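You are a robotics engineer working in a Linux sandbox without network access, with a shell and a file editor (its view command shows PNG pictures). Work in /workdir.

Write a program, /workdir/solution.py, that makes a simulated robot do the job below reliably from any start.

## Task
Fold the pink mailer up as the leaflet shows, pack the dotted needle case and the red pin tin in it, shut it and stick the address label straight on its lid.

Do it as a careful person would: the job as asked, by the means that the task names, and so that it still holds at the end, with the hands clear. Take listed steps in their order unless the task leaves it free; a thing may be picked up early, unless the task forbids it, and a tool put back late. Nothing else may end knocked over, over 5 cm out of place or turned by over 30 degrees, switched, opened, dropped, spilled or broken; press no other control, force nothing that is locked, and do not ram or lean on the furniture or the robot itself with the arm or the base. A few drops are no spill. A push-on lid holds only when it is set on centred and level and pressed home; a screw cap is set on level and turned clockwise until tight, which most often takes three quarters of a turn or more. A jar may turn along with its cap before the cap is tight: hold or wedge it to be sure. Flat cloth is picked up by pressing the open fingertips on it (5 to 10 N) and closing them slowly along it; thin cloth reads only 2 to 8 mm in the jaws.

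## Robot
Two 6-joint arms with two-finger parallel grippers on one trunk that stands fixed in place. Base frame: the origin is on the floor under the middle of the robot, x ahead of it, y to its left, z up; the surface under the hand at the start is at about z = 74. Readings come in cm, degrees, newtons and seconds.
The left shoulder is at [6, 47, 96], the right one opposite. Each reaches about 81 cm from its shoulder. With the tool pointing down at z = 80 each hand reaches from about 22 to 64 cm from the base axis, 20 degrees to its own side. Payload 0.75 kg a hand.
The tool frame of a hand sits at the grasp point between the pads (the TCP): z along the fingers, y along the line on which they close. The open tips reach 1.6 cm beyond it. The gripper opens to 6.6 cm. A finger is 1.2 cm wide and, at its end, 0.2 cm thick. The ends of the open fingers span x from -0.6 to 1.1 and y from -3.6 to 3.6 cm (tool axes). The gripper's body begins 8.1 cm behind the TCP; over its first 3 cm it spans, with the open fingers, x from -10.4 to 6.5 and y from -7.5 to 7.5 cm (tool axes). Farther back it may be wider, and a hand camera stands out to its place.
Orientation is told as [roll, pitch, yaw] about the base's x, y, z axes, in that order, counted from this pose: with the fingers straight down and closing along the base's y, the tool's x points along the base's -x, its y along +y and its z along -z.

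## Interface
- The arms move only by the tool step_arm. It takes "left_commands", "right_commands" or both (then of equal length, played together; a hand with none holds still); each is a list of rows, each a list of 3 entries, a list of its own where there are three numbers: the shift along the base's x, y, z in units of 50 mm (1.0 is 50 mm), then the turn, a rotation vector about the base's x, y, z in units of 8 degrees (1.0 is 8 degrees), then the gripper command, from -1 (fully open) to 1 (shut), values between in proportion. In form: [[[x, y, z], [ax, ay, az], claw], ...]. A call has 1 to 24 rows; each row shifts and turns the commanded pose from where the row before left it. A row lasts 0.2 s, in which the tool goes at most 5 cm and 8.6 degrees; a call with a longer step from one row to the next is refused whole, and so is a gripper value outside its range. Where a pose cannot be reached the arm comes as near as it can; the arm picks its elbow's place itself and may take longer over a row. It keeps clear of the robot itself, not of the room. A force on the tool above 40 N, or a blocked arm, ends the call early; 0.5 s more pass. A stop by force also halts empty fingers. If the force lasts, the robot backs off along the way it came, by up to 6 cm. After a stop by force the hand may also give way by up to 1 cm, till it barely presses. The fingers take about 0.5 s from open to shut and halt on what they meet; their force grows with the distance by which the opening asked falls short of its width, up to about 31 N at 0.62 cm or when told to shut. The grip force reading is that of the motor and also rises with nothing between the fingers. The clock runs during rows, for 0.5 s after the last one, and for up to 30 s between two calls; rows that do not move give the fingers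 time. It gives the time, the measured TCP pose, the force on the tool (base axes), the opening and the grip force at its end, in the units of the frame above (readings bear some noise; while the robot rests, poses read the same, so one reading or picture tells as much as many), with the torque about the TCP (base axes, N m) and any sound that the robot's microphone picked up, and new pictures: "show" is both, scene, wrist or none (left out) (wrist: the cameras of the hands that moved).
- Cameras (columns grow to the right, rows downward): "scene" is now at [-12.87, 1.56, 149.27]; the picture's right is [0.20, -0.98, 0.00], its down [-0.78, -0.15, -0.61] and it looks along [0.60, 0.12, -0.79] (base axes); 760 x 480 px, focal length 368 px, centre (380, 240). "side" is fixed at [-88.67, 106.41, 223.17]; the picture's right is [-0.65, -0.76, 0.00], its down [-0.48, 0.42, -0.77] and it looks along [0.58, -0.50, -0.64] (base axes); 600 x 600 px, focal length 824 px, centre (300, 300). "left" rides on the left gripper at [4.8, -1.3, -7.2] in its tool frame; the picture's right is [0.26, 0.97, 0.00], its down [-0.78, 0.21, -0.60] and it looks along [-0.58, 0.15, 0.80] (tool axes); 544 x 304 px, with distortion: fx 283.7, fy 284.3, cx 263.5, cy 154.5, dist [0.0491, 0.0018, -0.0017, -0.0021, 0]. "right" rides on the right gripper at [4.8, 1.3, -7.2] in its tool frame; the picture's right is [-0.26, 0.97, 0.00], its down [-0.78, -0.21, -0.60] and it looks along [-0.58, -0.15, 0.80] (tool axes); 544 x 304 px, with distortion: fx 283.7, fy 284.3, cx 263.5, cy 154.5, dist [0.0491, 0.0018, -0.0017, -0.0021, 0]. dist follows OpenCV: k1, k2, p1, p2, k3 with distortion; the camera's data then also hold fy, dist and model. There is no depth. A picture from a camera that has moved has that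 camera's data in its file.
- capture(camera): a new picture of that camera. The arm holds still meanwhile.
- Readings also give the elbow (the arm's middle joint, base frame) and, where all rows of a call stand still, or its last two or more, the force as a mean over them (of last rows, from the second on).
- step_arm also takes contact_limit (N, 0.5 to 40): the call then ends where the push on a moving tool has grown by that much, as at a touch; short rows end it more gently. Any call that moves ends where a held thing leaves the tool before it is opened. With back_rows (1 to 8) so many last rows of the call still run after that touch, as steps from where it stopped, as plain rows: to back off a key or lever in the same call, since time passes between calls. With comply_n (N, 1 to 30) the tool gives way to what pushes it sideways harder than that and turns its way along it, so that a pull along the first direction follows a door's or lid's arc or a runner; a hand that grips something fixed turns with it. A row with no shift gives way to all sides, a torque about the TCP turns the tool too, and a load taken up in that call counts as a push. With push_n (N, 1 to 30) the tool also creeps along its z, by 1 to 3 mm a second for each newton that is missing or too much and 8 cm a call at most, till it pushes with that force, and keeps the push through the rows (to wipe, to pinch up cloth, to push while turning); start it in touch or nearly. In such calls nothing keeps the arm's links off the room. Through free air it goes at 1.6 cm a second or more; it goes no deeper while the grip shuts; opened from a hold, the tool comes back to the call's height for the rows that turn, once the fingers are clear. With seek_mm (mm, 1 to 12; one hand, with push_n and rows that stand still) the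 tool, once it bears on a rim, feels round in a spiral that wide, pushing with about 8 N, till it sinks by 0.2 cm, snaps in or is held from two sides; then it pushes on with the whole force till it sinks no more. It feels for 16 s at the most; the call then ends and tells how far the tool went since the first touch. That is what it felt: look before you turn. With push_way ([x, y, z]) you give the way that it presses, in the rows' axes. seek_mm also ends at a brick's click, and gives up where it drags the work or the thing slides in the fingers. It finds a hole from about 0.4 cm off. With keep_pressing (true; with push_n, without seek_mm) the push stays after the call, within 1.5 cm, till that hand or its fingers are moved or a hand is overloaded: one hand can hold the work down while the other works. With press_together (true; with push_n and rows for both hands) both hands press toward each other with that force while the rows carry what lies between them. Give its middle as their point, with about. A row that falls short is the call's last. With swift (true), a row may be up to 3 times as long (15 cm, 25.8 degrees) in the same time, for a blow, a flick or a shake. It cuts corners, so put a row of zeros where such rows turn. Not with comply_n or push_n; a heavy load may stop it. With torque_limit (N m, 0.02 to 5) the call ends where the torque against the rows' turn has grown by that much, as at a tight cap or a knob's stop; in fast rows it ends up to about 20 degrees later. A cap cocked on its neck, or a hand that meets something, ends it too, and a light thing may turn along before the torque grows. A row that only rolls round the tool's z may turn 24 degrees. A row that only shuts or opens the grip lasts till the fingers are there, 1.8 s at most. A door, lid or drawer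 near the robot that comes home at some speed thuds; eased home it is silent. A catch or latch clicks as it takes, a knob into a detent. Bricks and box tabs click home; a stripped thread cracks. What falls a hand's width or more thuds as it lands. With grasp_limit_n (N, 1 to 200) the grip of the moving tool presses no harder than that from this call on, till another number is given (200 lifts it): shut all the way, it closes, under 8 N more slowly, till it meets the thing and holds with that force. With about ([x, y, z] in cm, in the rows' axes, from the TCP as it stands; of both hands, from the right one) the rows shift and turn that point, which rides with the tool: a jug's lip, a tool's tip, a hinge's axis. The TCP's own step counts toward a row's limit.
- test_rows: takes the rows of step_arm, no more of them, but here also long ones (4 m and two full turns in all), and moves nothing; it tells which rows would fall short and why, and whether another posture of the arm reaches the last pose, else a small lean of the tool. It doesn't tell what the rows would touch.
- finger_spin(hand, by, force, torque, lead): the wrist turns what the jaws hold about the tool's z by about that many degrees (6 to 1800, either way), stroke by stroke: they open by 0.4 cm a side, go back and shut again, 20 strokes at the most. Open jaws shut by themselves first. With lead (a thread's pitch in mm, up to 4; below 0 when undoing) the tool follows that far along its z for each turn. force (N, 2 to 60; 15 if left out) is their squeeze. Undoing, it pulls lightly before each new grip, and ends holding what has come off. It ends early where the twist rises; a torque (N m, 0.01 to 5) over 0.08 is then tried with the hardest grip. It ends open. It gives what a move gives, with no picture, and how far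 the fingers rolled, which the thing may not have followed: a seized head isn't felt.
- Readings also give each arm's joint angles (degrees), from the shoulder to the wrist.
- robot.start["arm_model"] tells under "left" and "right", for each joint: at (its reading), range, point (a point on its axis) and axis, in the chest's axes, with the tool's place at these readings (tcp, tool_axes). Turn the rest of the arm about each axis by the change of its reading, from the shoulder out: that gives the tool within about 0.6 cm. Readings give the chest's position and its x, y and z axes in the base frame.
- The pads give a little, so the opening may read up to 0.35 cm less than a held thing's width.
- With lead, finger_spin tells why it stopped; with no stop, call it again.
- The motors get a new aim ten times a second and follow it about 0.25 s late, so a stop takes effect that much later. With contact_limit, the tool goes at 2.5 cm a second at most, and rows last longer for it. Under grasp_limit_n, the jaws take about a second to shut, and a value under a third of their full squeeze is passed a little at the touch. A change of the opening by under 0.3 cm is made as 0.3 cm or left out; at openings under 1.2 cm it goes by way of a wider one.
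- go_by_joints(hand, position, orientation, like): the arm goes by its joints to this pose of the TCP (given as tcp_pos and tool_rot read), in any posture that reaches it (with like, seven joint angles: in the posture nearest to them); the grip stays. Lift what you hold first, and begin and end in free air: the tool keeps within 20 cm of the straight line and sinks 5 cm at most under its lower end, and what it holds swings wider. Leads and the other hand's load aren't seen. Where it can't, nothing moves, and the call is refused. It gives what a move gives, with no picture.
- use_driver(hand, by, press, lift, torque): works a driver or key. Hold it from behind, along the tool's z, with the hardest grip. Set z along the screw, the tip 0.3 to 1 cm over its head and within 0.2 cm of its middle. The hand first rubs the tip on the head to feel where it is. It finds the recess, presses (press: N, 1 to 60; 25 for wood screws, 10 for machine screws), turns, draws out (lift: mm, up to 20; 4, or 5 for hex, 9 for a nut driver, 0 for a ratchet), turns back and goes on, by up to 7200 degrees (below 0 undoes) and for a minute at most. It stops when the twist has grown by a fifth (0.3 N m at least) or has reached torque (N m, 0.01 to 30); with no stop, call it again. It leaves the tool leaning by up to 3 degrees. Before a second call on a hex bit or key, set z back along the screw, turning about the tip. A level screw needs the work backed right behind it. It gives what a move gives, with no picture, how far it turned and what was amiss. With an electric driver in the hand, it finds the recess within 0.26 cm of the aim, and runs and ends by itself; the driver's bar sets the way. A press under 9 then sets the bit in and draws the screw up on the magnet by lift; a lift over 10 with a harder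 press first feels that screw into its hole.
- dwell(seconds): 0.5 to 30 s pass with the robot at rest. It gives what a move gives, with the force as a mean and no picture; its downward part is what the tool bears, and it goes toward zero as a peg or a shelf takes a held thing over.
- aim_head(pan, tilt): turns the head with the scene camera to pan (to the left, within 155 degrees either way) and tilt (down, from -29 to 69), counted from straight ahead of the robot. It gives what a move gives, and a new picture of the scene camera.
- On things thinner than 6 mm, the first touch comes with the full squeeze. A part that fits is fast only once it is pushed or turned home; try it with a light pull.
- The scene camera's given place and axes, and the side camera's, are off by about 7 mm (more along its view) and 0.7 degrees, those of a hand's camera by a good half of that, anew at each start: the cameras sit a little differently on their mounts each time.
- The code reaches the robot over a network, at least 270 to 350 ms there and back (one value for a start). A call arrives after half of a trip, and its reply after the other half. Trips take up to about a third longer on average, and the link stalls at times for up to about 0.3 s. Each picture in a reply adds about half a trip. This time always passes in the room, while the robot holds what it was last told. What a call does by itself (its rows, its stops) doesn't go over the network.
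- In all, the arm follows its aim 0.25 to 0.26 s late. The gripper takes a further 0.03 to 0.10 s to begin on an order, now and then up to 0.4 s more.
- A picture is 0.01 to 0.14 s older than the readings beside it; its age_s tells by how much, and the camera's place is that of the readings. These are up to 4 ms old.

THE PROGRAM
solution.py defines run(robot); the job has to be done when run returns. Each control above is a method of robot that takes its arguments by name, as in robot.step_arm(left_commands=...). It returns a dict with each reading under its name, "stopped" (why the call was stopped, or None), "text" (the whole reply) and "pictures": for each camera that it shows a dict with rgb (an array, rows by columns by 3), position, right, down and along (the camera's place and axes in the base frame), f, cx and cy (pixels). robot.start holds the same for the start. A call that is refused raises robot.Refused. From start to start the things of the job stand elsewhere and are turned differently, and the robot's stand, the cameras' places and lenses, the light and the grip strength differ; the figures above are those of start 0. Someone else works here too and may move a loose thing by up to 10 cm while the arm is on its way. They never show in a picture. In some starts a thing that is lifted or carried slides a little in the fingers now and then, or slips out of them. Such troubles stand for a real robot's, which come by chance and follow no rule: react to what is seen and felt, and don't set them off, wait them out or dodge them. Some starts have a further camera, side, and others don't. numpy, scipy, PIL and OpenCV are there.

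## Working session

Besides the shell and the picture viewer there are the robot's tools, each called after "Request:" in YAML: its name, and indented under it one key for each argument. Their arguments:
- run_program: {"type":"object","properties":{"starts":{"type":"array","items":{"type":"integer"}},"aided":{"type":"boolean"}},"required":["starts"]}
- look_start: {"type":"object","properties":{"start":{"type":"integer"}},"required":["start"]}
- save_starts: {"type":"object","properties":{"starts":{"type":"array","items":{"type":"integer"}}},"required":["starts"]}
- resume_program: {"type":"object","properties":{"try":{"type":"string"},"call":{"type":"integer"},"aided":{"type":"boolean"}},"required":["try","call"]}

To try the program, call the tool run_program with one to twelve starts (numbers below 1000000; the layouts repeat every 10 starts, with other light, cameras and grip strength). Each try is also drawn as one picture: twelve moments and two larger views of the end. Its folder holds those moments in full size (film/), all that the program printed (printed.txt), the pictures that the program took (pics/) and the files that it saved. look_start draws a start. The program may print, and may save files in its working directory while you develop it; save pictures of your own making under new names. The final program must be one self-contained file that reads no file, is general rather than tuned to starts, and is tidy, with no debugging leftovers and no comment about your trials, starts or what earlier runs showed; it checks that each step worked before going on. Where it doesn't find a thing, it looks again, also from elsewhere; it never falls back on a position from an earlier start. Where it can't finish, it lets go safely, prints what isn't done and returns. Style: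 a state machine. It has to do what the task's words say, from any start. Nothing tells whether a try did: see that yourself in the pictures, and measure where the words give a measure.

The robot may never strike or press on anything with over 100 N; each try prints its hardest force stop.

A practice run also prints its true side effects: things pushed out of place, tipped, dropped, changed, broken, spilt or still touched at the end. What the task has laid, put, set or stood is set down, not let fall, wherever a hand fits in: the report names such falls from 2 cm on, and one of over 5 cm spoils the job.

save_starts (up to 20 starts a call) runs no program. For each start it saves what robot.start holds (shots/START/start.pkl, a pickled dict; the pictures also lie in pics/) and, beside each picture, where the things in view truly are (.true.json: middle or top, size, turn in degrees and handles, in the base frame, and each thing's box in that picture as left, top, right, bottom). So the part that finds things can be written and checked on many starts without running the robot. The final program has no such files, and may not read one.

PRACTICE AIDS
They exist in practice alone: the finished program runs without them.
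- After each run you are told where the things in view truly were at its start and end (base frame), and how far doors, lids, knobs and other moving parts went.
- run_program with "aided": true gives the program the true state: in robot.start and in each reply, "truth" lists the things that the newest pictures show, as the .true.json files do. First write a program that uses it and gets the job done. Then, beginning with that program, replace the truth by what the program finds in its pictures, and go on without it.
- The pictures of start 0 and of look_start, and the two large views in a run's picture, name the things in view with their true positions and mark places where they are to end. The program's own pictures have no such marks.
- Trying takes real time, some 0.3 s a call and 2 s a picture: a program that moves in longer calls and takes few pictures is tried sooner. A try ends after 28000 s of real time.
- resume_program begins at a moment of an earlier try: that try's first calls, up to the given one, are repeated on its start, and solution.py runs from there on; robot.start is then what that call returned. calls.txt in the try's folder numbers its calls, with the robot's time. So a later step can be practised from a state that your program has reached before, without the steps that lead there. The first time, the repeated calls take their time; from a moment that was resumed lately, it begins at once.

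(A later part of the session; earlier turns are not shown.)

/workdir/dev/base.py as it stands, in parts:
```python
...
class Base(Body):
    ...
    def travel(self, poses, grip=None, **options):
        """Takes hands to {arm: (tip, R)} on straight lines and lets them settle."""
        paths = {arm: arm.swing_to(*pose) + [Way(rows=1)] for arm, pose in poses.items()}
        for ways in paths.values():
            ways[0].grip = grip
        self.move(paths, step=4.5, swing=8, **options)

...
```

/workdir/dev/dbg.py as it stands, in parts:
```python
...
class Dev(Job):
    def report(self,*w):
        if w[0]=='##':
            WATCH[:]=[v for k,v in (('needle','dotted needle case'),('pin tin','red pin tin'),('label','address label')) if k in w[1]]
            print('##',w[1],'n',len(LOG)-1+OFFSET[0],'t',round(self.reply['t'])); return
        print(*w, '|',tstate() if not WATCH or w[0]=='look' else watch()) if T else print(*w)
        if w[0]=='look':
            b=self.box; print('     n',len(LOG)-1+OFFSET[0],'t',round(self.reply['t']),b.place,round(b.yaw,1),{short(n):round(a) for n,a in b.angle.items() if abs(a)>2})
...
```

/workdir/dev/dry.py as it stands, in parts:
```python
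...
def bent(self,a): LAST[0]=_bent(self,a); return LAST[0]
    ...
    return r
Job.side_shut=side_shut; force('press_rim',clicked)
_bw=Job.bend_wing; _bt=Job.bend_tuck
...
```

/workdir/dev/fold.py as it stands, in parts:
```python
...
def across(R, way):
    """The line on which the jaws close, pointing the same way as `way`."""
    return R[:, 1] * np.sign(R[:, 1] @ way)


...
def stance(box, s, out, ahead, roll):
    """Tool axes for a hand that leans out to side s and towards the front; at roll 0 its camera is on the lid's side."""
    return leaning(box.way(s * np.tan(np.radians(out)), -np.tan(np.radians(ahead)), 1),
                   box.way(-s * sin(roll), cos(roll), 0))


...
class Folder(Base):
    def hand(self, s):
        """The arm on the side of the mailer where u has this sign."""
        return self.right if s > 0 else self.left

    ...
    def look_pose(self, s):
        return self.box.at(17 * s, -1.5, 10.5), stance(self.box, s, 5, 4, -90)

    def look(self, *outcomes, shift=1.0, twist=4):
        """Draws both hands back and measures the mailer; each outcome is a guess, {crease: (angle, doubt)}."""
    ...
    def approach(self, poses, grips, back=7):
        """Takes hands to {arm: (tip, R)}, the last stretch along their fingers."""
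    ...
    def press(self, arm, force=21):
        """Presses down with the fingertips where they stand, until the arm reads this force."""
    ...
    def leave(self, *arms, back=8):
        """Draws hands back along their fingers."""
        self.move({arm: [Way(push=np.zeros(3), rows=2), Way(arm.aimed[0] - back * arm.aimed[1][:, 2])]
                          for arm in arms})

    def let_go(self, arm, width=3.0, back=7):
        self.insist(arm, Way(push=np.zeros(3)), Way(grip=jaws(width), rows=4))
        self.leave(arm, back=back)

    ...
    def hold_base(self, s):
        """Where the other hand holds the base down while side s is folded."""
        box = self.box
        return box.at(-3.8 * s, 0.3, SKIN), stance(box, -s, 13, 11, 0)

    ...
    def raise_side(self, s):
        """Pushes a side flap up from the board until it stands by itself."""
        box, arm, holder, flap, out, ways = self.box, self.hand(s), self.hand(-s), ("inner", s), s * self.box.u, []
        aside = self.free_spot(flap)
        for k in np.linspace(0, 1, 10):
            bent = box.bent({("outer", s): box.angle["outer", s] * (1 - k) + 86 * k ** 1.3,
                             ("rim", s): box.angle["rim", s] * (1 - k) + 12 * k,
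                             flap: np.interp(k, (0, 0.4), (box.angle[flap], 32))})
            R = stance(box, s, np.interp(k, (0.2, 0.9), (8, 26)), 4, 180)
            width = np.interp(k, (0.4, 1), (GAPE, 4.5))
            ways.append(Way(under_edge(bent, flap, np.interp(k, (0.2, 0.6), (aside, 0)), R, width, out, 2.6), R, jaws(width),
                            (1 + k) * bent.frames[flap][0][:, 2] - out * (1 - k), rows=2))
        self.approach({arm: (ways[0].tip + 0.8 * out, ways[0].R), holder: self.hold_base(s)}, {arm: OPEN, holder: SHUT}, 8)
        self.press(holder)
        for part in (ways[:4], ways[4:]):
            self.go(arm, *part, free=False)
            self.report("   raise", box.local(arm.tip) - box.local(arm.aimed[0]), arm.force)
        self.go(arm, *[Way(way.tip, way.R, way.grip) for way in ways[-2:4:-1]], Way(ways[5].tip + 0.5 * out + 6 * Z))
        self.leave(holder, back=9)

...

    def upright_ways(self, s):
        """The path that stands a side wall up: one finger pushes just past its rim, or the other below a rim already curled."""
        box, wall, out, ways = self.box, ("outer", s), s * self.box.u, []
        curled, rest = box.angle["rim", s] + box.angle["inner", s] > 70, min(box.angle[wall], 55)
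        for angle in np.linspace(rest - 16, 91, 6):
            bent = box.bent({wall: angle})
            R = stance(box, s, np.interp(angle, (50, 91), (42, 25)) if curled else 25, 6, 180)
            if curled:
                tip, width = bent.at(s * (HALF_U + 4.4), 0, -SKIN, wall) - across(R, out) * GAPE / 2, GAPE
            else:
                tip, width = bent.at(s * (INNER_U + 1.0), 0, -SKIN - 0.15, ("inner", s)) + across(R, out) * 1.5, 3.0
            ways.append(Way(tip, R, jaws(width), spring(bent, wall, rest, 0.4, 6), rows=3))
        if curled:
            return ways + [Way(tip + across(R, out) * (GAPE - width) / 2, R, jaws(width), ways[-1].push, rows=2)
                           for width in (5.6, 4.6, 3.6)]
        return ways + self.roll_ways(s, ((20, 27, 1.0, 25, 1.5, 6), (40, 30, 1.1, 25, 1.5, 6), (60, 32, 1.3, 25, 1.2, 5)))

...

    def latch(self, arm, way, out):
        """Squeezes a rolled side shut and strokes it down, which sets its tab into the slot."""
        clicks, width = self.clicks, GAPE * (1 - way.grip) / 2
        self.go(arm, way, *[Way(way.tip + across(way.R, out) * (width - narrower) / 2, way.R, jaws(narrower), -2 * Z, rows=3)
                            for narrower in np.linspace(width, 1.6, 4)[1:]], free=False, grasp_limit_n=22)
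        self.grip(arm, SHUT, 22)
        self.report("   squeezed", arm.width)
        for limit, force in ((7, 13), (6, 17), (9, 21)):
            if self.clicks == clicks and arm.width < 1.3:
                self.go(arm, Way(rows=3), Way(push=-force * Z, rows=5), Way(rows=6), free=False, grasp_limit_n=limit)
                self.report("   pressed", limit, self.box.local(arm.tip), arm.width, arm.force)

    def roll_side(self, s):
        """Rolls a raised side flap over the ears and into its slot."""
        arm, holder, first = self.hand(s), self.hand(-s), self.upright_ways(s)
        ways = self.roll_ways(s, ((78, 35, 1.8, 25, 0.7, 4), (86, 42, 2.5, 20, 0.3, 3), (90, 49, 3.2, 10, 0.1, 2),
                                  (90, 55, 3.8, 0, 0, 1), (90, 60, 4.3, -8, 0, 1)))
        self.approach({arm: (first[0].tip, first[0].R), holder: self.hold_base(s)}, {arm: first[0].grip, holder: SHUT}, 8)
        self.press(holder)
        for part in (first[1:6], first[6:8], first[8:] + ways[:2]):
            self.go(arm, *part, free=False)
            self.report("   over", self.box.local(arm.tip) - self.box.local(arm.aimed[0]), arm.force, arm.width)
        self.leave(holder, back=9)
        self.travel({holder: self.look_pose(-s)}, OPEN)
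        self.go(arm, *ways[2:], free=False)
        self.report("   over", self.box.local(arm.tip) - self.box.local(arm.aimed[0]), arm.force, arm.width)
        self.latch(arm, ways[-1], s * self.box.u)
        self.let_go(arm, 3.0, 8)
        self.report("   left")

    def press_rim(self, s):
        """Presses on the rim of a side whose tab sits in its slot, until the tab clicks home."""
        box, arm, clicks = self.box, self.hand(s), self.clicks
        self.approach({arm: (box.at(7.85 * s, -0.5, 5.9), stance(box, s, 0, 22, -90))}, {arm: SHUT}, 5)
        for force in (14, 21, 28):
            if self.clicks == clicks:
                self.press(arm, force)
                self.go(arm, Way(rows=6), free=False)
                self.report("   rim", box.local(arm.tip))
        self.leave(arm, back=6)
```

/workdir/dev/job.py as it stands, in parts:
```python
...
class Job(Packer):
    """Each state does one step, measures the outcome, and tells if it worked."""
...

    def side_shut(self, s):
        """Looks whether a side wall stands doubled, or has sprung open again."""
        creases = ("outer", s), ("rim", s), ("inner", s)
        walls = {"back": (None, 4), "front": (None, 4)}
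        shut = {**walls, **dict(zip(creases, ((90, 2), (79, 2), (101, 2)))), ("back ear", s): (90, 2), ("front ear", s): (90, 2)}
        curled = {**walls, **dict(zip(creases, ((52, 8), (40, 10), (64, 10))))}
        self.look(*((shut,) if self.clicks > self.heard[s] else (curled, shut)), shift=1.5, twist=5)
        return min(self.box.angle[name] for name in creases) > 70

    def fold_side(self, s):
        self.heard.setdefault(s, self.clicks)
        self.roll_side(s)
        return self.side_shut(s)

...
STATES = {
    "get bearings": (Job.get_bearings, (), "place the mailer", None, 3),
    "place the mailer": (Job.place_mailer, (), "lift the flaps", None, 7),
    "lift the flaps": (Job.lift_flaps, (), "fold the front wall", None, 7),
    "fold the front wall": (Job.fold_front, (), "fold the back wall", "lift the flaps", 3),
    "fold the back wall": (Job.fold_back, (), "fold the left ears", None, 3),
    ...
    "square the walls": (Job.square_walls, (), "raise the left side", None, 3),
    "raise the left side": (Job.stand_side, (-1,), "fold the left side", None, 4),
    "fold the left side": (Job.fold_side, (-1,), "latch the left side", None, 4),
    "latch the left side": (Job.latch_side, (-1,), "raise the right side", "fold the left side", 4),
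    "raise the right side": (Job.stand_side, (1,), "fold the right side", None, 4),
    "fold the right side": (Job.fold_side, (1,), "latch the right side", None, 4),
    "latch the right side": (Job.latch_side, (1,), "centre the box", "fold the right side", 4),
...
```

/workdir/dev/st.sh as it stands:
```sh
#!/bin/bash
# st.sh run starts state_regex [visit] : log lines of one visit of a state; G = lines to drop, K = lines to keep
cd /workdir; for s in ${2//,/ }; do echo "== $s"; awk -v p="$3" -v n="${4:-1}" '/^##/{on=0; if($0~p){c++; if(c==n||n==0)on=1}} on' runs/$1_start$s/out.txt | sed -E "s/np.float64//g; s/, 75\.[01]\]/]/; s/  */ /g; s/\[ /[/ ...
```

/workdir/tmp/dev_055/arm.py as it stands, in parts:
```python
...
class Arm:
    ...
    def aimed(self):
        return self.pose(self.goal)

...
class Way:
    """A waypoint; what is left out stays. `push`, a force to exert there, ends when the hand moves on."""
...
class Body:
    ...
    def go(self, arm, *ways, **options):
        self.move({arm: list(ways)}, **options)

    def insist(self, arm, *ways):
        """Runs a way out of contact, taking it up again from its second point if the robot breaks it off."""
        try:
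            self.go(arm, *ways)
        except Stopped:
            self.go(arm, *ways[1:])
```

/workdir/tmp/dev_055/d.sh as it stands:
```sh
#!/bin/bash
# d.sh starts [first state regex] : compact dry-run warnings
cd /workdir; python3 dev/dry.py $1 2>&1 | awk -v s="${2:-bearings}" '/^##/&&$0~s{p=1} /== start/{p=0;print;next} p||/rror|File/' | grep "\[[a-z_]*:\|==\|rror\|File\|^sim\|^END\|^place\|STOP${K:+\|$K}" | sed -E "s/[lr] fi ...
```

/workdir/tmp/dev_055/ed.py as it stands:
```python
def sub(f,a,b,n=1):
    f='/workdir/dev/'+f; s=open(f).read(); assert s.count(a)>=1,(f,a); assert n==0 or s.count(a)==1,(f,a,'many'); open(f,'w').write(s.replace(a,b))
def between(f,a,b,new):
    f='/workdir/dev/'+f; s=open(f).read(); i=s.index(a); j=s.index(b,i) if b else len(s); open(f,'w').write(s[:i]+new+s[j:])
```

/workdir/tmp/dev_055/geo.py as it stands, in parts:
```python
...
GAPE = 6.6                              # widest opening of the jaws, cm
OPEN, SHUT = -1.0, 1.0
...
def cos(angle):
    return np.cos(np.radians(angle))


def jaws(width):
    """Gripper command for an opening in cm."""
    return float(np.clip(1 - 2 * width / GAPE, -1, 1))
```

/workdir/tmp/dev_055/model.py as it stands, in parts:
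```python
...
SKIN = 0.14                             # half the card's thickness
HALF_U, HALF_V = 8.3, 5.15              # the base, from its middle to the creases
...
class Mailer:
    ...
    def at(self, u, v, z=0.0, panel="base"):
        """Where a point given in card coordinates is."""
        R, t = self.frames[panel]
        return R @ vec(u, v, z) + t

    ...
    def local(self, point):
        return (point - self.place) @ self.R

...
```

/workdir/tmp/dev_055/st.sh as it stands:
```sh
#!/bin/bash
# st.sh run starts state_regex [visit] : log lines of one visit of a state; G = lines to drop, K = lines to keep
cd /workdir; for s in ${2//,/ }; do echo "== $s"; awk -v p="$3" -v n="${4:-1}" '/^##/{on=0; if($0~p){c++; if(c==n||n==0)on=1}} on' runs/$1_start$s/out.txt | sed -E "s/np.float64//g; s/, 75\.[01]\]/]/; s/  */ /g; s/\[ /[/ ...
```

```bash
cd /workdir; for r in 056:24 057:29; do X='s/ (L|T|TF|[LR]LW|R[BF]E|RIW|L[BF]E)=-?[0-9]+//g' G='guess\|press \[' W=150 N=36 dev/st.sh ${r%:*} ${r#*:} "." 0; done
```

```text
== 24
## square the walls n 119 t 406
 wall held 0.18 [-0.23 -0.08 -0.15] [0.6 -2.8 -0.1] | M[37.2, -1.3]-92 BW=91 FW=83 LIW=14
look 0.96 | M[37.2, -1.3]-92 LIW=14
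 n 125 t 426 [36.88 -1.03 75.06] -92.3 {front: 84, back: 84, lid: -4, Ri: 17, Rfe: 84, Rbe: 85, Li: 14, Lfe: 79, Lbe: 83, Lw: -2}
## raise the left side n 125 t 426
 raise [-0.15 0.25 0.15] [1.2 3.1 -1.1] | M[37.3, -1.3]-93 BW=82 FW=83 LIW=49 LWT=13
 raise [-0.03 0.11 -0.19] [-1.2 3.2 2.2] | M[37.3, -1.3]-93 BW=81 FW=82 LIW=62 LOW=70 LWT=13
look 0.92 | M[37.3, -1.3]-93 LIW=31 LOW=32
 n 132 t 448 [37. -1.05 75.06] -92.7 {front: 82, back: 82, lid: -4, Ri: 17, Rfe: 84, Rbe: 85, Lo: 37, Lr: 4, Li: 18, Lfe: 80, Lbe: 84, Lw: -3}
## fold the left side n 132 t 448
 over [0.29 -0.03 -0.03] [0.2 2.7 0.4] 2.96 | M[37.4, -1.4]-93 FW=81 LIW=36 LOW=89 LWT=4
 over [0.06 -0.23 -0.28] [-1.6 1.2 6.9] 3.38 | M[37.4, -1.4]-93 BW=80 FW=81 LIW=67 LOW=91 LWT=14
 over [-0.08 -0.18 -0.41] [-1.5 2.3 2.6] 3.43 | M[37.4, -1.3]-93 BW=81 FW=81 LIW=109 LOW=88 LWT=28
 over [0.03 -0.14 -0.26] [-1.1 1.7 2.] 3.73 | M[37.4, -1.3]-93 BW=81 FW=81 LIW=127 LOW=90 LWT=25
 squeezed 1.18 | M[37.3, -0.8]-95/1 BW=81 FW=82 LIW=124 LOW=91 LWT=53
 pressed 7 [-8.45 -0.18 1.72] 1.06 [2.5 -3.6 11.9] | M[37.2, -0.9]-94 BW=81 FW=82 LIW=119 LOW=90 LWT=60
 pressed 6 [-8.5 -0.43 1.17] 1.1 [4. -5.7 10.] | M[37.2, -0.8]-94 BW=81 FW=82 LIW=118 LOW=90 LWT=61
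 pressed 9 [-8.66 -0.74 0.72] 1.13 [3.2 -4.9 11.6] | M[37.1, -0.7]-93 BW=81 FW=82 LIW=118 LOW=90 LWT=62
 left | M[34.2, -0.1, 79.8]-89/21 BW=81 FW=82 LIW=107 LOW=88 LWT=45
look 0.91 | M[34.0, -1.1]-86 LIW=74 LOW=52 LWT=34
 n 148 t 503 [33.73 -0.88 75.05] -86.5 {front: 82, back: 80, lid: -3, Rr: 2, Ri: 17, Rfe: 83, Rbe: 84, Lo: 90, Lr: 79, Li: 101, Lfe: 90, Lbe: 90}
## latch the left side n 148 t 503
 rim [-7.6 -0.59 5.83] | M[34.0, -1.1]-87 BW=78 FW=82 LIW=81 LOW=54 LWT=37
 rim [-7.59 -0.59 5.79] | M[34.0, -1.1]-87 BW=78 FW=82 LIW=83 LOW=54 LWT=35
 rim [-7.6 -0.64 5.72] | M[34.0, -1.1]-87 BW=79 FW=82 LIW=87 LOW=55 LWT=32
look 0.88 | M[34.0, -1.1]-87 LIW=74 LOW=52 LWT=32
 n 159 t 525 [33.63 -0.86 75.05] -86.4 {front: 83, back: 81, lid: -3, Rr: 2, Ri: 17, Rfe: 83, Rbe: 84, Lo: 90, Lr: 79, Li: 111, Lfe: 90, Lbe: 90}
## fold the left side n 159 t 525
 over [-0.05 0.02 -0.17] [-2. 4.9 1.5] 6.6 | M[34.0, -1.0]-86 BW=79 FW=82 LIW=74 LOW=90 LWT=34
 over [0. 0.1 -0.18] [2.6 0.1 -2.1] 4.61 | M[34.0, -1.0]-87 BW=79 FW=82 LIW=74 LOW=91 LWT=34
 over [-0.13 -0.1 -0.29] [-0.9 0.4 2.6] 3.41 | M[34.1, -1.0]-87 BW=80 FW=82 LIW=102 LOW=86 LWT=32
 over [-0.13 -0.06 -0.28] [-1.9 2.5 1.6] 3.7 | M[34.1, -1.0]-87 BW=80 FW=82 LIW=107 LOW=88 LWT=46
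 squeezed 0.95 | M[34.0, -0.6, 75.3]-88/1 BW=80 FW=82 LIW=121 LOW=90 LWT=58
 pressed 7 [-8.43 -0.19 1.65] 1.06 [1.4 -4. 12.] | M[33.9, -0.7]-87 BW=80 FW=82 LIW=119 LOW=90 LWT=61
 pressed 6 [-8.5 -0.23 1.35] 1.1 [3.2 -4.6 10.6] | M[33.9, -0.6]-87 BW=80 FW=82 LIW=118 LOW=90 LWT=61
 pressed 9 [-8.62 -0.43 1.] 1.13 [3.5 -4.9 12.1] | M[33.9, -0.5]-87 BW=80 FW=82 LIW=118 LOW=90 LWT=62
== 29
## square the walls n 121 t 400
 wall held 0.19 [-0.18 -0.04 -0.11] [-0.5 -0.4 7.8] | M[39.3, 3.5]-83 BW=92 FW=82 LIW=14
 wall held 0.19 [-0.14 -0.08 -0.17] [-2.3 2.9 3.9] | M[39.2, 3.5]-83 BW=81 FW=92 LIW=14
look 1.0 | M[39.2, 3.5]-83 LIW=14
 n 132 t 433 [39.37 3.63 74.95] -83.4 {front: 88, back: 82, lid: -3, Ri: 22, Rfe: 83, Rbe: 85, Li: 18, Lfe: 83, Lbe: 83}
## raise the left side n 132 t 433
 raise [0.01 0.1 0.16] [0.2 1.7 -1.6] | M[39.3, 3.6]-83 BW=81 FW=87 LIW=42 LOW=7 LWT=12
 raise [-0. 0.25 -0.23] [-2.3 2.2 2.4] | M[39.3, 3.6]-83 BW=80 FW=85 LIW=62 LOW=72 LWT=15
look 0.98 | M[39.3, 3.6]-83 LIW=31 LOW=33 LWT=3
 n 139 t 452 [39.42 3.66 74.94] -83.5 {front: 86, back: 81, lid: -4, Ri: 22, Rfe: 83, Rbe: 85, Lo: 34, Lr: 4, Li: 18, Lfe: 83, Lbe: 83}
## fold the left side n 139 t 452
 over [0.2 -0.17 -0.04] [-1.8 3.1 1.] 2.96 | M[39.3, 3.6]-83 BW=80 FW=84 LIW=34 LOW=90 LWT=6
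 over [-0.08 -0.17 -0.31] [-3. 3. 6.4] 3.35 | M[39.3, 3.6]-83 BW=80 FW=83 LIW=64 LOW=91 LWT=25
 over [-0.18 -0.11 -0.37] [-1.5 0.8 3.6] 3.41 | M[39.3, 3.6]-83 BW=80 FW=83 LIW=92 LOW=86 LWT=46
 over [-0.09 -0.11 -0.19] [-1.5 2. 2.4] 3.71 | M[39.3, 3.6]-83 BW=80 FW=83 LIW=109 LOW=89 LWT=45
 ! 28 stopped in row 12 (left hand): the held thing left the tool; the commanded pose is now the measured one
 squeezed 0.95 | M[39.2, 3.9, 75.2]-84/1 BW=80 FW=83 LIW=122 LOW=90 LWT=58
 pressed 7 [-8.32 -0.24 1.68] 1.03 [1.2 -2.8 11.1] | M[39.1, 3.8]-84 BW=80 FW=83 LIW=119 LOW=90 LWT=61
 pressed 6 [-8.34 -0.36 1.35] 1.06 [4.9 -5.1 9.5] | M[39.1, 3.9]-84 BW=80 FW=83 LIW=118 LOW=90 LWT=61
 pressed 9 [-8.49 -0.61 0.97] 1.1 [3.3 -5.2 11.4] | M[39.0, 4.0]-83 BW=80 FW=83 LIW=118 LOW=90 LWT=62
 left | M[36.0, 4.2, 80.3]-80/21 BW=80 FW=83 LIW=105 LOW=88 LWT=47
look 0.93 | M[36.3, 3.1]-79 LIW=70 LOW=52 LWT=34
 n 157 t 504 [36.47 3.24 74.94] -78.8 {front: 84, back: 78, Ri: 22, Rfe: 82, Rbe: 84, Lo: 52, Lr: 45, Li: 64, Lfe: 82, Lbe: 83}
## fold the left side n 157 t 504
 over [-0.13 -0.02 0.03] [-2.1 4.1 1.2] 6.6 | M[36.3, 3.2]-78 BW=77 FW=82 LIW=70 LOW=90 LWT=34
 over [-0.06 0.03 0.04] [2.1 -0.2 -3.1] 4.6 | M[36.3, 3.2]-79 BW=77 FW=82 LIW=70 LOW=91 LWT=34
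 over [-0.21 -0.19 -0.26] [-1.2 1.5 1.6] 3.5 | M[36.3, 3.2]-79 BW=78 FW=82 LIW=98 LOW=87 LWT=40
 over [-0.14 -0.09 -0.05] [-1. 2.8 1.1] 3.74 | M[36.3, 3.3]-79 BW=78 FW=82 LIW=105 LOW=89 LWT=48
 squeezed 0.95 | M[36.2, 3.5, 75.2]-80/1 BW=79 FW=82 LIW=122 LOW=90 LWT=58
 pressed 7 [-8.35 -0.21 1.95] 1.04 [1.1 -1.4 12.6] | M[36.1, 3.4]-79 BW=80 FW=82 LIW=119 LOW=90 LWT=60
 pressed 6 [-8.41 -0.26 1.58] 1.09 [2.4 -4.5 9.9] | M[36.1, 3.5]-79 BW=80 FW=82 LIW=119 LOW=90 LWT=61
 pressed 9 [-8.5 -0.38 1.29] 1.11 [3.2 -6.6 11.1] | M[36.1, 3.5]-79 BW=80 FW=82 LIW=118 LOW=90 LWT=61
 left | M[33.0, 3.7, 79.8]-75/19 BW=80 FW=82 LIW=104 LOW=88 LWT=46
look 0.92 | M[33.5, 3.1]-77 LIW=72 LOW=52 LWT=34
 n 173 t 552 [33.66 3.18 74.95] -77.0 {front: 82, back: 80, Ri: 22, Rfe: 82, Rbe: 84, Lo: 53, Lr: 38, Li: 64, Lfe: 82, Lbe: 83}
## fold the left side n 173 t 552
```

```bash
cd /workdir/dev; python3 - <<'E'
from ed import *
sub('fold.py','''            bent = box.bent({("outer", s): box.angle["outer", s] * (1 - k) + 86 * k ** 1.3,
                             ("rim", s): box.angle["rim", s] * (1 - k) + 12 * k,
                             flap: np.interp(k, (0, 0.4), (box.angle[flap], 32))})
            R = stance(box, s, np.interp(k, (0.2, 0.9), (8, 26)), 4, 180)''','''            bent = box.bent({("outer", s): box.angle["outer", s] * (1 - k) + 88 * k ** 1.2,
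                             ("rim", s): box.angle["rim", s] * (1 - k) + 14 * k, flap: box.angle[flap] * (1 - k) + 28 * k})
            R = stance(box, s, np.interp(k, (0.05, 0.45), (8, 26)), 4, 180)''')
sub('fold.py','''R, width, out, 2.6), R, jaws(width),''','''R, width, out, 1.6 + k), R, jaws(width),''')
between('fold.py','    def upright_ways(self, s):','    def latch(self','''    def press_rim(self, s):
        """Stands a side wall up and bears on its rim with one fingertip, the other one backing the wall.

        That creases the rim, which is too narrow to give before the inner wall does; or it clicks the tab home.
        """
        box, arm, holder, out = self.box, self.hand(s), self.hand(-s), s * self.box.u

        def posed(inward, height, lean=25, roll=102, push=None, rows=3):
            R = stance(box, s, lean, 28, roll)
            return Way(box.at(s * (HALF_U - inward), 2.2, height) - across(R, box.v) * GAPE / 2, R, OPEN, push, rows)

        ways = [posed(-8.6, 4.7), posed(-4.8, 5.7), posed(-2.3, 6.6, push=-out), posed(-0.7, 6.9, push=-2 * out),
                posed(0.35, 6.8, push=-2 * out), posed(0.35, 6.3, 22, 107, -2 * out - 4 * Z)]
        self.approach({arm: (ways[0].tip, ways[0].R), holder: self.hold_base(s)}, {arm: OPEN, holder: SHUT}, 8)
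        self.press(holder)
        self.go(arm, *ways[1:], free=False)
        self.report("   on rim", box.local(arm.tip) - box.local(arm.aimed[0]), arm.force)
        self.press(arm, 14)
        self.go(arm, posed(0.55, 6.1, 18, 109, arm.push - 6 * out - 7 * Z, 5), Way(rows=3), free=False)
        self.report("   broken", box.local(arm.tip) - box.local(arm.aimed[0]), arm.force)
        self.leave(holder, back=9)
        self.travel({holder: self.look_pose(-s)}, OPEN)
        self.go(arm, posed(0.65, 5.75, -2, 113, arm.push + 6 * out, 8), free=False)
        self.press(arm, 28)
        self.go(arm, Way(rows=14), free=False)
        self.report("   creased", box.local(arm.tip) - box.local(arm.aimed[0]), arm.force)
        self.insist(arm, Way(push=np.zeros(3), rows=2), posed(0.2, 6.9, 8, 110), posed(-2.5, 7.2, 15, 106), posed(-5.5, 8.5))

    def roll_ways(self, s):
        """The path on which one finger rolls a curled side flap over the ears while the other stands its wall up."""
        box, out, ways = self.box, s * self.box.u, []
        corner = box.at(s * (HALF_U + SKIN), 0, 5.6)
        for inward, height, lean, force in ((-4.8, 6.3, 33, 0), (0, 6.4, 33, 1), (3.6, 6.4, 33, 1), (3.5, 4.9, 27, 2), (3.4, 3.6, 18, 2),
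                                            (3.15, 2.5, 6, 1), (2.95, 1.7, -8, 1)):
            R, finger = stance(box, s, lean, np.interp(lean, (5, 25), (28, 6)), 180), box.at(s * (HALF_U - inward), 0, height)
            width = max((corner - finger) @ out / cos(lean), (corner - finger) @ across(R, out)) if inward > 0 else 4.5
            ways.append(Way(finger + across(R, out) * width / 2, R, jaws(width), -force * (Z + out * (lean > 20)), rows=5))
        return ways

''')
between('fold.py','    def roll_side(self, s):',None,'''    def roll_side(self, s):
        """Rolls a side flap with a creased rim over the ears and into its slot."""
        arm, holder, ways = self.hand(s), self.hand(-s), self.roll_ways(s)
        self.approach({arm: (ways[0].tip, ways[0].R), holder: self.hold_base(s)}, {arm: ways[0].grip, holder: SHUT}, 8)
        self.press(holder)
        for part in (ways[1:3], ways[3:5]):
            self.go(arm, *part, free=False)
            self.report("   over", self.box.local(arm.tip) - self.box.local(arm.aimed[0]), arm.force, arm.width)
        self.leave(holder, back=9)
        self.travel({holder: self.look_pose(-s)}, OPEN)
        self.go(arm, *ways[5:], free=False)
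        self.report("   over", self.box.local(arm.tip) - self.box.local(arm.aimed[0]), arm.force, arm.width)
        self.latch(arm, ways[-1], s * self.box.u)
        self.let_go(arm, GAPE, 8)
        self.report("   left")
''')
sub('job.py','''    def side_shut(self, s):''','''    def crease_rim(self, s):
        self.heard.setdefault(s, self.clicks)
        self.press_rim(s)
        self.look({("outer", s): (52, 6), ("rim", s): (48, 6), ("inner", s): (36, 14)}, {("outer", s): (48, 10)})
        return self.box.angle["rim", s] + self.box.angle["inner", s] > 55

    def side_shut(self, s):''')
sub('job.py','''        self.heard.setdefault(s, self.clicks)
        self.roll_side(s)''','''        self.roll_side(s)''')
sub('job.py','''(-1,), "fold the left side", None, 4),
    "fold the left side": (Job.fold_side, (-1,), "latch the left side", None, 4),''','''(-1,), "crease the left rim", None, 4),
    "crease the left rim": (Job.crease_rim, (-1,), "fold the left side", None, 5),
    "fold the left side": (Job.fold_side, (-1,), "latch the left side", "crease the left rim", 4),''')
sub('job.py','''(1,), "fold the right side", None, 4),
    "fold the right side": (Job.fold_side, (1,), "latch the right side", None, 4),''','''(1,), "crease the right rim", None, 4),
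    "crease the right rim": (Job.crease_rim, (1,), "fold the right side", None, 5),
    "fold the right side": (Job.fold_side, (1,), "latch the right side", "crease the right rim", 4),''')
sub('dry.py',"; force('press_rim',clicked)","; force('latch_side',clicked)")
E
cd ..; cat > dev/e28.py <<'E'
def tweak(j,state):
    STATES["latch the left side"]=STATES["latch the left side"][:2]+(None,)+STATES["latch the left side"][3:]
    for k in j.visits: j.visits[k]=0
    for k in ('crease the left rim','fold the left side','latch the left side'): STATES[k]=STATES[k][:4]+(1,)
    if state=='fold the left side' and j.box.angle['outer',-1]<30: return 'raise the left side'
E
dev/mk.sh; for s in 2 6; do X="s/[lr] finger-\('front ear', -?1\) 0\.[0-9] @[0-9]+;? ?//g" N=99 dev/d.sh $s "square the walls" | awk '/hold_side/{exit} {print}' | head -24; done
```

```text
== start 2
    [raise_side:1294] hands 0.5 @5
    [press_rim:1329] l q5 0.1 [ 36.8  -4.2 148.2  73.7   2.8  37.2] @2; 
    [press_rim:1331] l reach -0.7 @2; l q5 0.0 [ 45.3  18.1 127.1 175.    0.2 -57.2] @3; l limit 0.0 [ 40.7  16.4 136.9 175.    8.6 -61. ] @0; l finger-('inner', -1) -0.1
    [press_rim:1333] l q5 0.4 [ 51.2  19.8 125.7 101.   -7.8  17.6] @0; l finger-('inner', -1) -0.1 @0
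    [press_rim:1334] l q5 0.4 [ 51.6  19.9 125.3 105.7  -8.7  12.9] @0; l finger-('inner', -1) -0.1 @0
    [press_rim:1338] l finger-('inner', -1) 0.3 @0
    [insist:320] l q5 0.1 [ 42.6  10.7 135.8  22.2  -1.9  93.4] @3; l finger-('inner', -1) -0.0 @2
    [look:974] l reach -2.4 @1; l q5 0.0 [ 42.   10.4 135.4 -41.6  -0.5 151.2] @0; l limit 0.0 [ 41.6  10.7 135.6 -71.1  -1.1 175. ] @0; l finger-('inner', -1) 0.3 @1
    [roll_side:1373] l finger-('inner', -1) 0.2 @1
    [roll_side:1373] l finger-('inner', -1) -0.1 @1
    [roll_side:1375] hands 0.5 @1
    [roll_side:1377] l finger-('inner', -1) -0.1 @1
    [latch:1358] l finger-('inner', -1) -0.1 @0
    [latch:1364] l finger-('inner', -1) -0.1 @0
    [insist:320] l finger-('inner', -1) -0.1 @0
    [let_go:1034] l finger-('inner', -1) -0.1 @0
    [press_rim:1329] l q5 0.1 [ 36.8  -4.2 148.2  73.7   2.8  37.2] @2; 
    [press_rim:1331] l reach -0.7 @2; l q5 0.0 [ 45.3  18.1 127.1 175.    0.2 -57.2] @3; l limit 0.0 [ 40.7  16.4 136.9 175.    8.6 -61. ] @0
    [press_rim:1333] l q5 0.4 [ 51.2  19.8 125.7 101.   -7.8  17.6] @0
    [press_rim:1334] l q5 0.4 [ 51.6  19.9 125.3 105.7  -8.7  12.9] @0
    [press_rim:1338] l finger-('outer', -1) 0.4 @0
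    [press_rim:1339] l finger-('outer', -1) 0.4 @0
    [press_rim:1340] l finger-('outer', -1) 0.4 @0
== start 6
    [raise_side:1294] hands 0.5 @5
    [press_rim:1329] l reach -1.1 @8; l q5 0.0 [ 44.8  18.6 128.4 -57.5   0.8 175. ] @9; l limit 0.0 [ 47.    4.6 138.5 -55.8   3.7 175. ] @8; 
    [press_rim:1331] l reach -0.6 @0; l q5 0.1 [ 46.5  18.5 126.5 -56.2   2.5 175. ] @0; l limit 0.0 [ 46.5  18.5 126.5 -56.2   2.5 175. ] @0; l finger-('inner', -1) -0.1
    [press_rim:1333] l limit 0.0 [ 56.8  25.5 114.1 -52.3  13.4 175. ] @0; l finger-('inner', -1) -0.1 @0
    [press_rim:1334] l limit 0.2 [ 57.1  25.7 113.7 -51.4  14.4 174. ] @0; l finger-('inner', -1) -0.1 @0
    [press_rim:1338] l finger-('inner', -1) 0.3 @0
    [insist:320] l reach 0.4 @3; l q5 0.3 [ 50.1  15.9 125.7 -53.4   6.1 175. ] @3; l limit 0.0 [ 52.7  18.  122.9 -52.3  10.8 175. ] @3; l finger-('inner', -1) -0.0 @2
    [look:974] l q5 0.4 [ 50.6  15.7 125.3 -51.1   7.8 168.1] @0; l finger-('inner', -1) 0.5 @0
    [roll_side:1373] l finger-('inner', -1) 0.2 @1
    [roll_side:1373] l finger-('inner', -1) -0.1 @1
    [roll_side:1375] hands 0.5 @1
    [roll_side:1377] l finger-('inner', -1) -0.1 @1
    [latch:1358] l finger-('inner', -1) -0.1 @0
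    [latch:1364] l finger-('inner', -1) -0.1 @0
    [insist:320] l finger-('inner', -1) -0.1 @0
    [let_go:1034] l finger-('inner', -1) -0.1 @0
    [press_rim:1329] l reach -1.1 @8; l q5 0.0 [ 44.8  18.6 128.4 -57.5   0.8 175. ] @9; l limit 0.0 [ 47.    4.6 138.5 -55.8   3.7 175. ] @8; 
    [press_rim:1331] l reach -0.6 @0; l q5 0.1 [ 46.5  18.5 126.5 -56.2   2.5 175. ] @0; l limit 0.0 [ 46.5  18.5 126.5 -56.2   2.5 175. ] @0
    [press_rim:1333] l limit 0.0 [ 56.8  25.5 114.1 -52.3  13.4 175. ] @0
    [press_rim:1334] l limit 0.2 [ 57.1  25.7 113.7 -51.4  14.4 174. ] @0
    [press_rim:1338] l finger-('outer', -1) 0.4 @0
    [press_rim:1339] l finger-('outer', -1) 0.4 @0
    [press_rim:1340] l finger-('outer', -1) 0.4 @0
```

```bash
cd /workdir; ls dev; wc -l dev/*.py | tail -40; ls runs | tail -15
```

```text
arm.py
at.py
base.py
build.py
bundle.py
cam.py
d.sh
da.sh
dbg.py
dry.py
e1.py
e10.py
e11.py
e12.py
e13.py
e14.py
e15.py
e16.py
e17.py
e18.py
e19.py
e2.py
e20.py
e21.py
e22.py
e23.py
e24.py
e25.py
e26.py
e27.py
e28.py
e3.py
e4.py
e5.py
e6.py
e7.py
e8.py
e9.py
ed.py
fake.py
fitoff.py
fold.py
geo.py
hull.py
job.py
kin.py
lg.py
lib0.py
lid.py
lk.py
lstat.py
mk.sh
model.py
mont.py
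o.sh
off.py
pack.py
plan.py
room.py
show.sh
sight.py
st.sh
starts.json
things.py
tr.py
v.sh
    27 dev/e2.py
    31 dev/e20.py
    37 dev/e21.py
    49 dev/e22.py
    37 dev/e23.py
    72 dev/e24.py
    18 dev/e25.py
    28 dev/e26.py
    23 dev/e27.py
     5 dev/e28.py
    13 dev/e3.py
     8 dev/e4.py
    30 dev/e5.py
    29 dev/e6.py
    29 dev/e7.py
    23 dev/e8.py
    27 dev/e9.py
     4 dev/ed.py
     2 dev/fake.py
    23 dev/fitoff.py
   485 dev/fold.py
    77 dev/geo.py
    11 dev/hull.py
   316 dev/job.py
    26 dev/kin.py
     7 dev/lg.py
   104 dev/lib0.py
   131 dev/lid.py
    25 dev/lk.py
     8 dev/lstat.py
   128 dev/model.py
    19 dev/mont.py
    24 dev/off.py
   212 dev/pack.py
    39 dev/plan.py
    36 dev/room.py
   314 dev/sight.py
    90 dev/things.py
    12 dev/tr.py
  3592 total
052_start6
053_start6
054_start6
055_start20
055_start21
055_start22
055_start23
055_start24
055_start25
055_start26
055_start27
055_start28
055_start29
056_start24
057_start29
```

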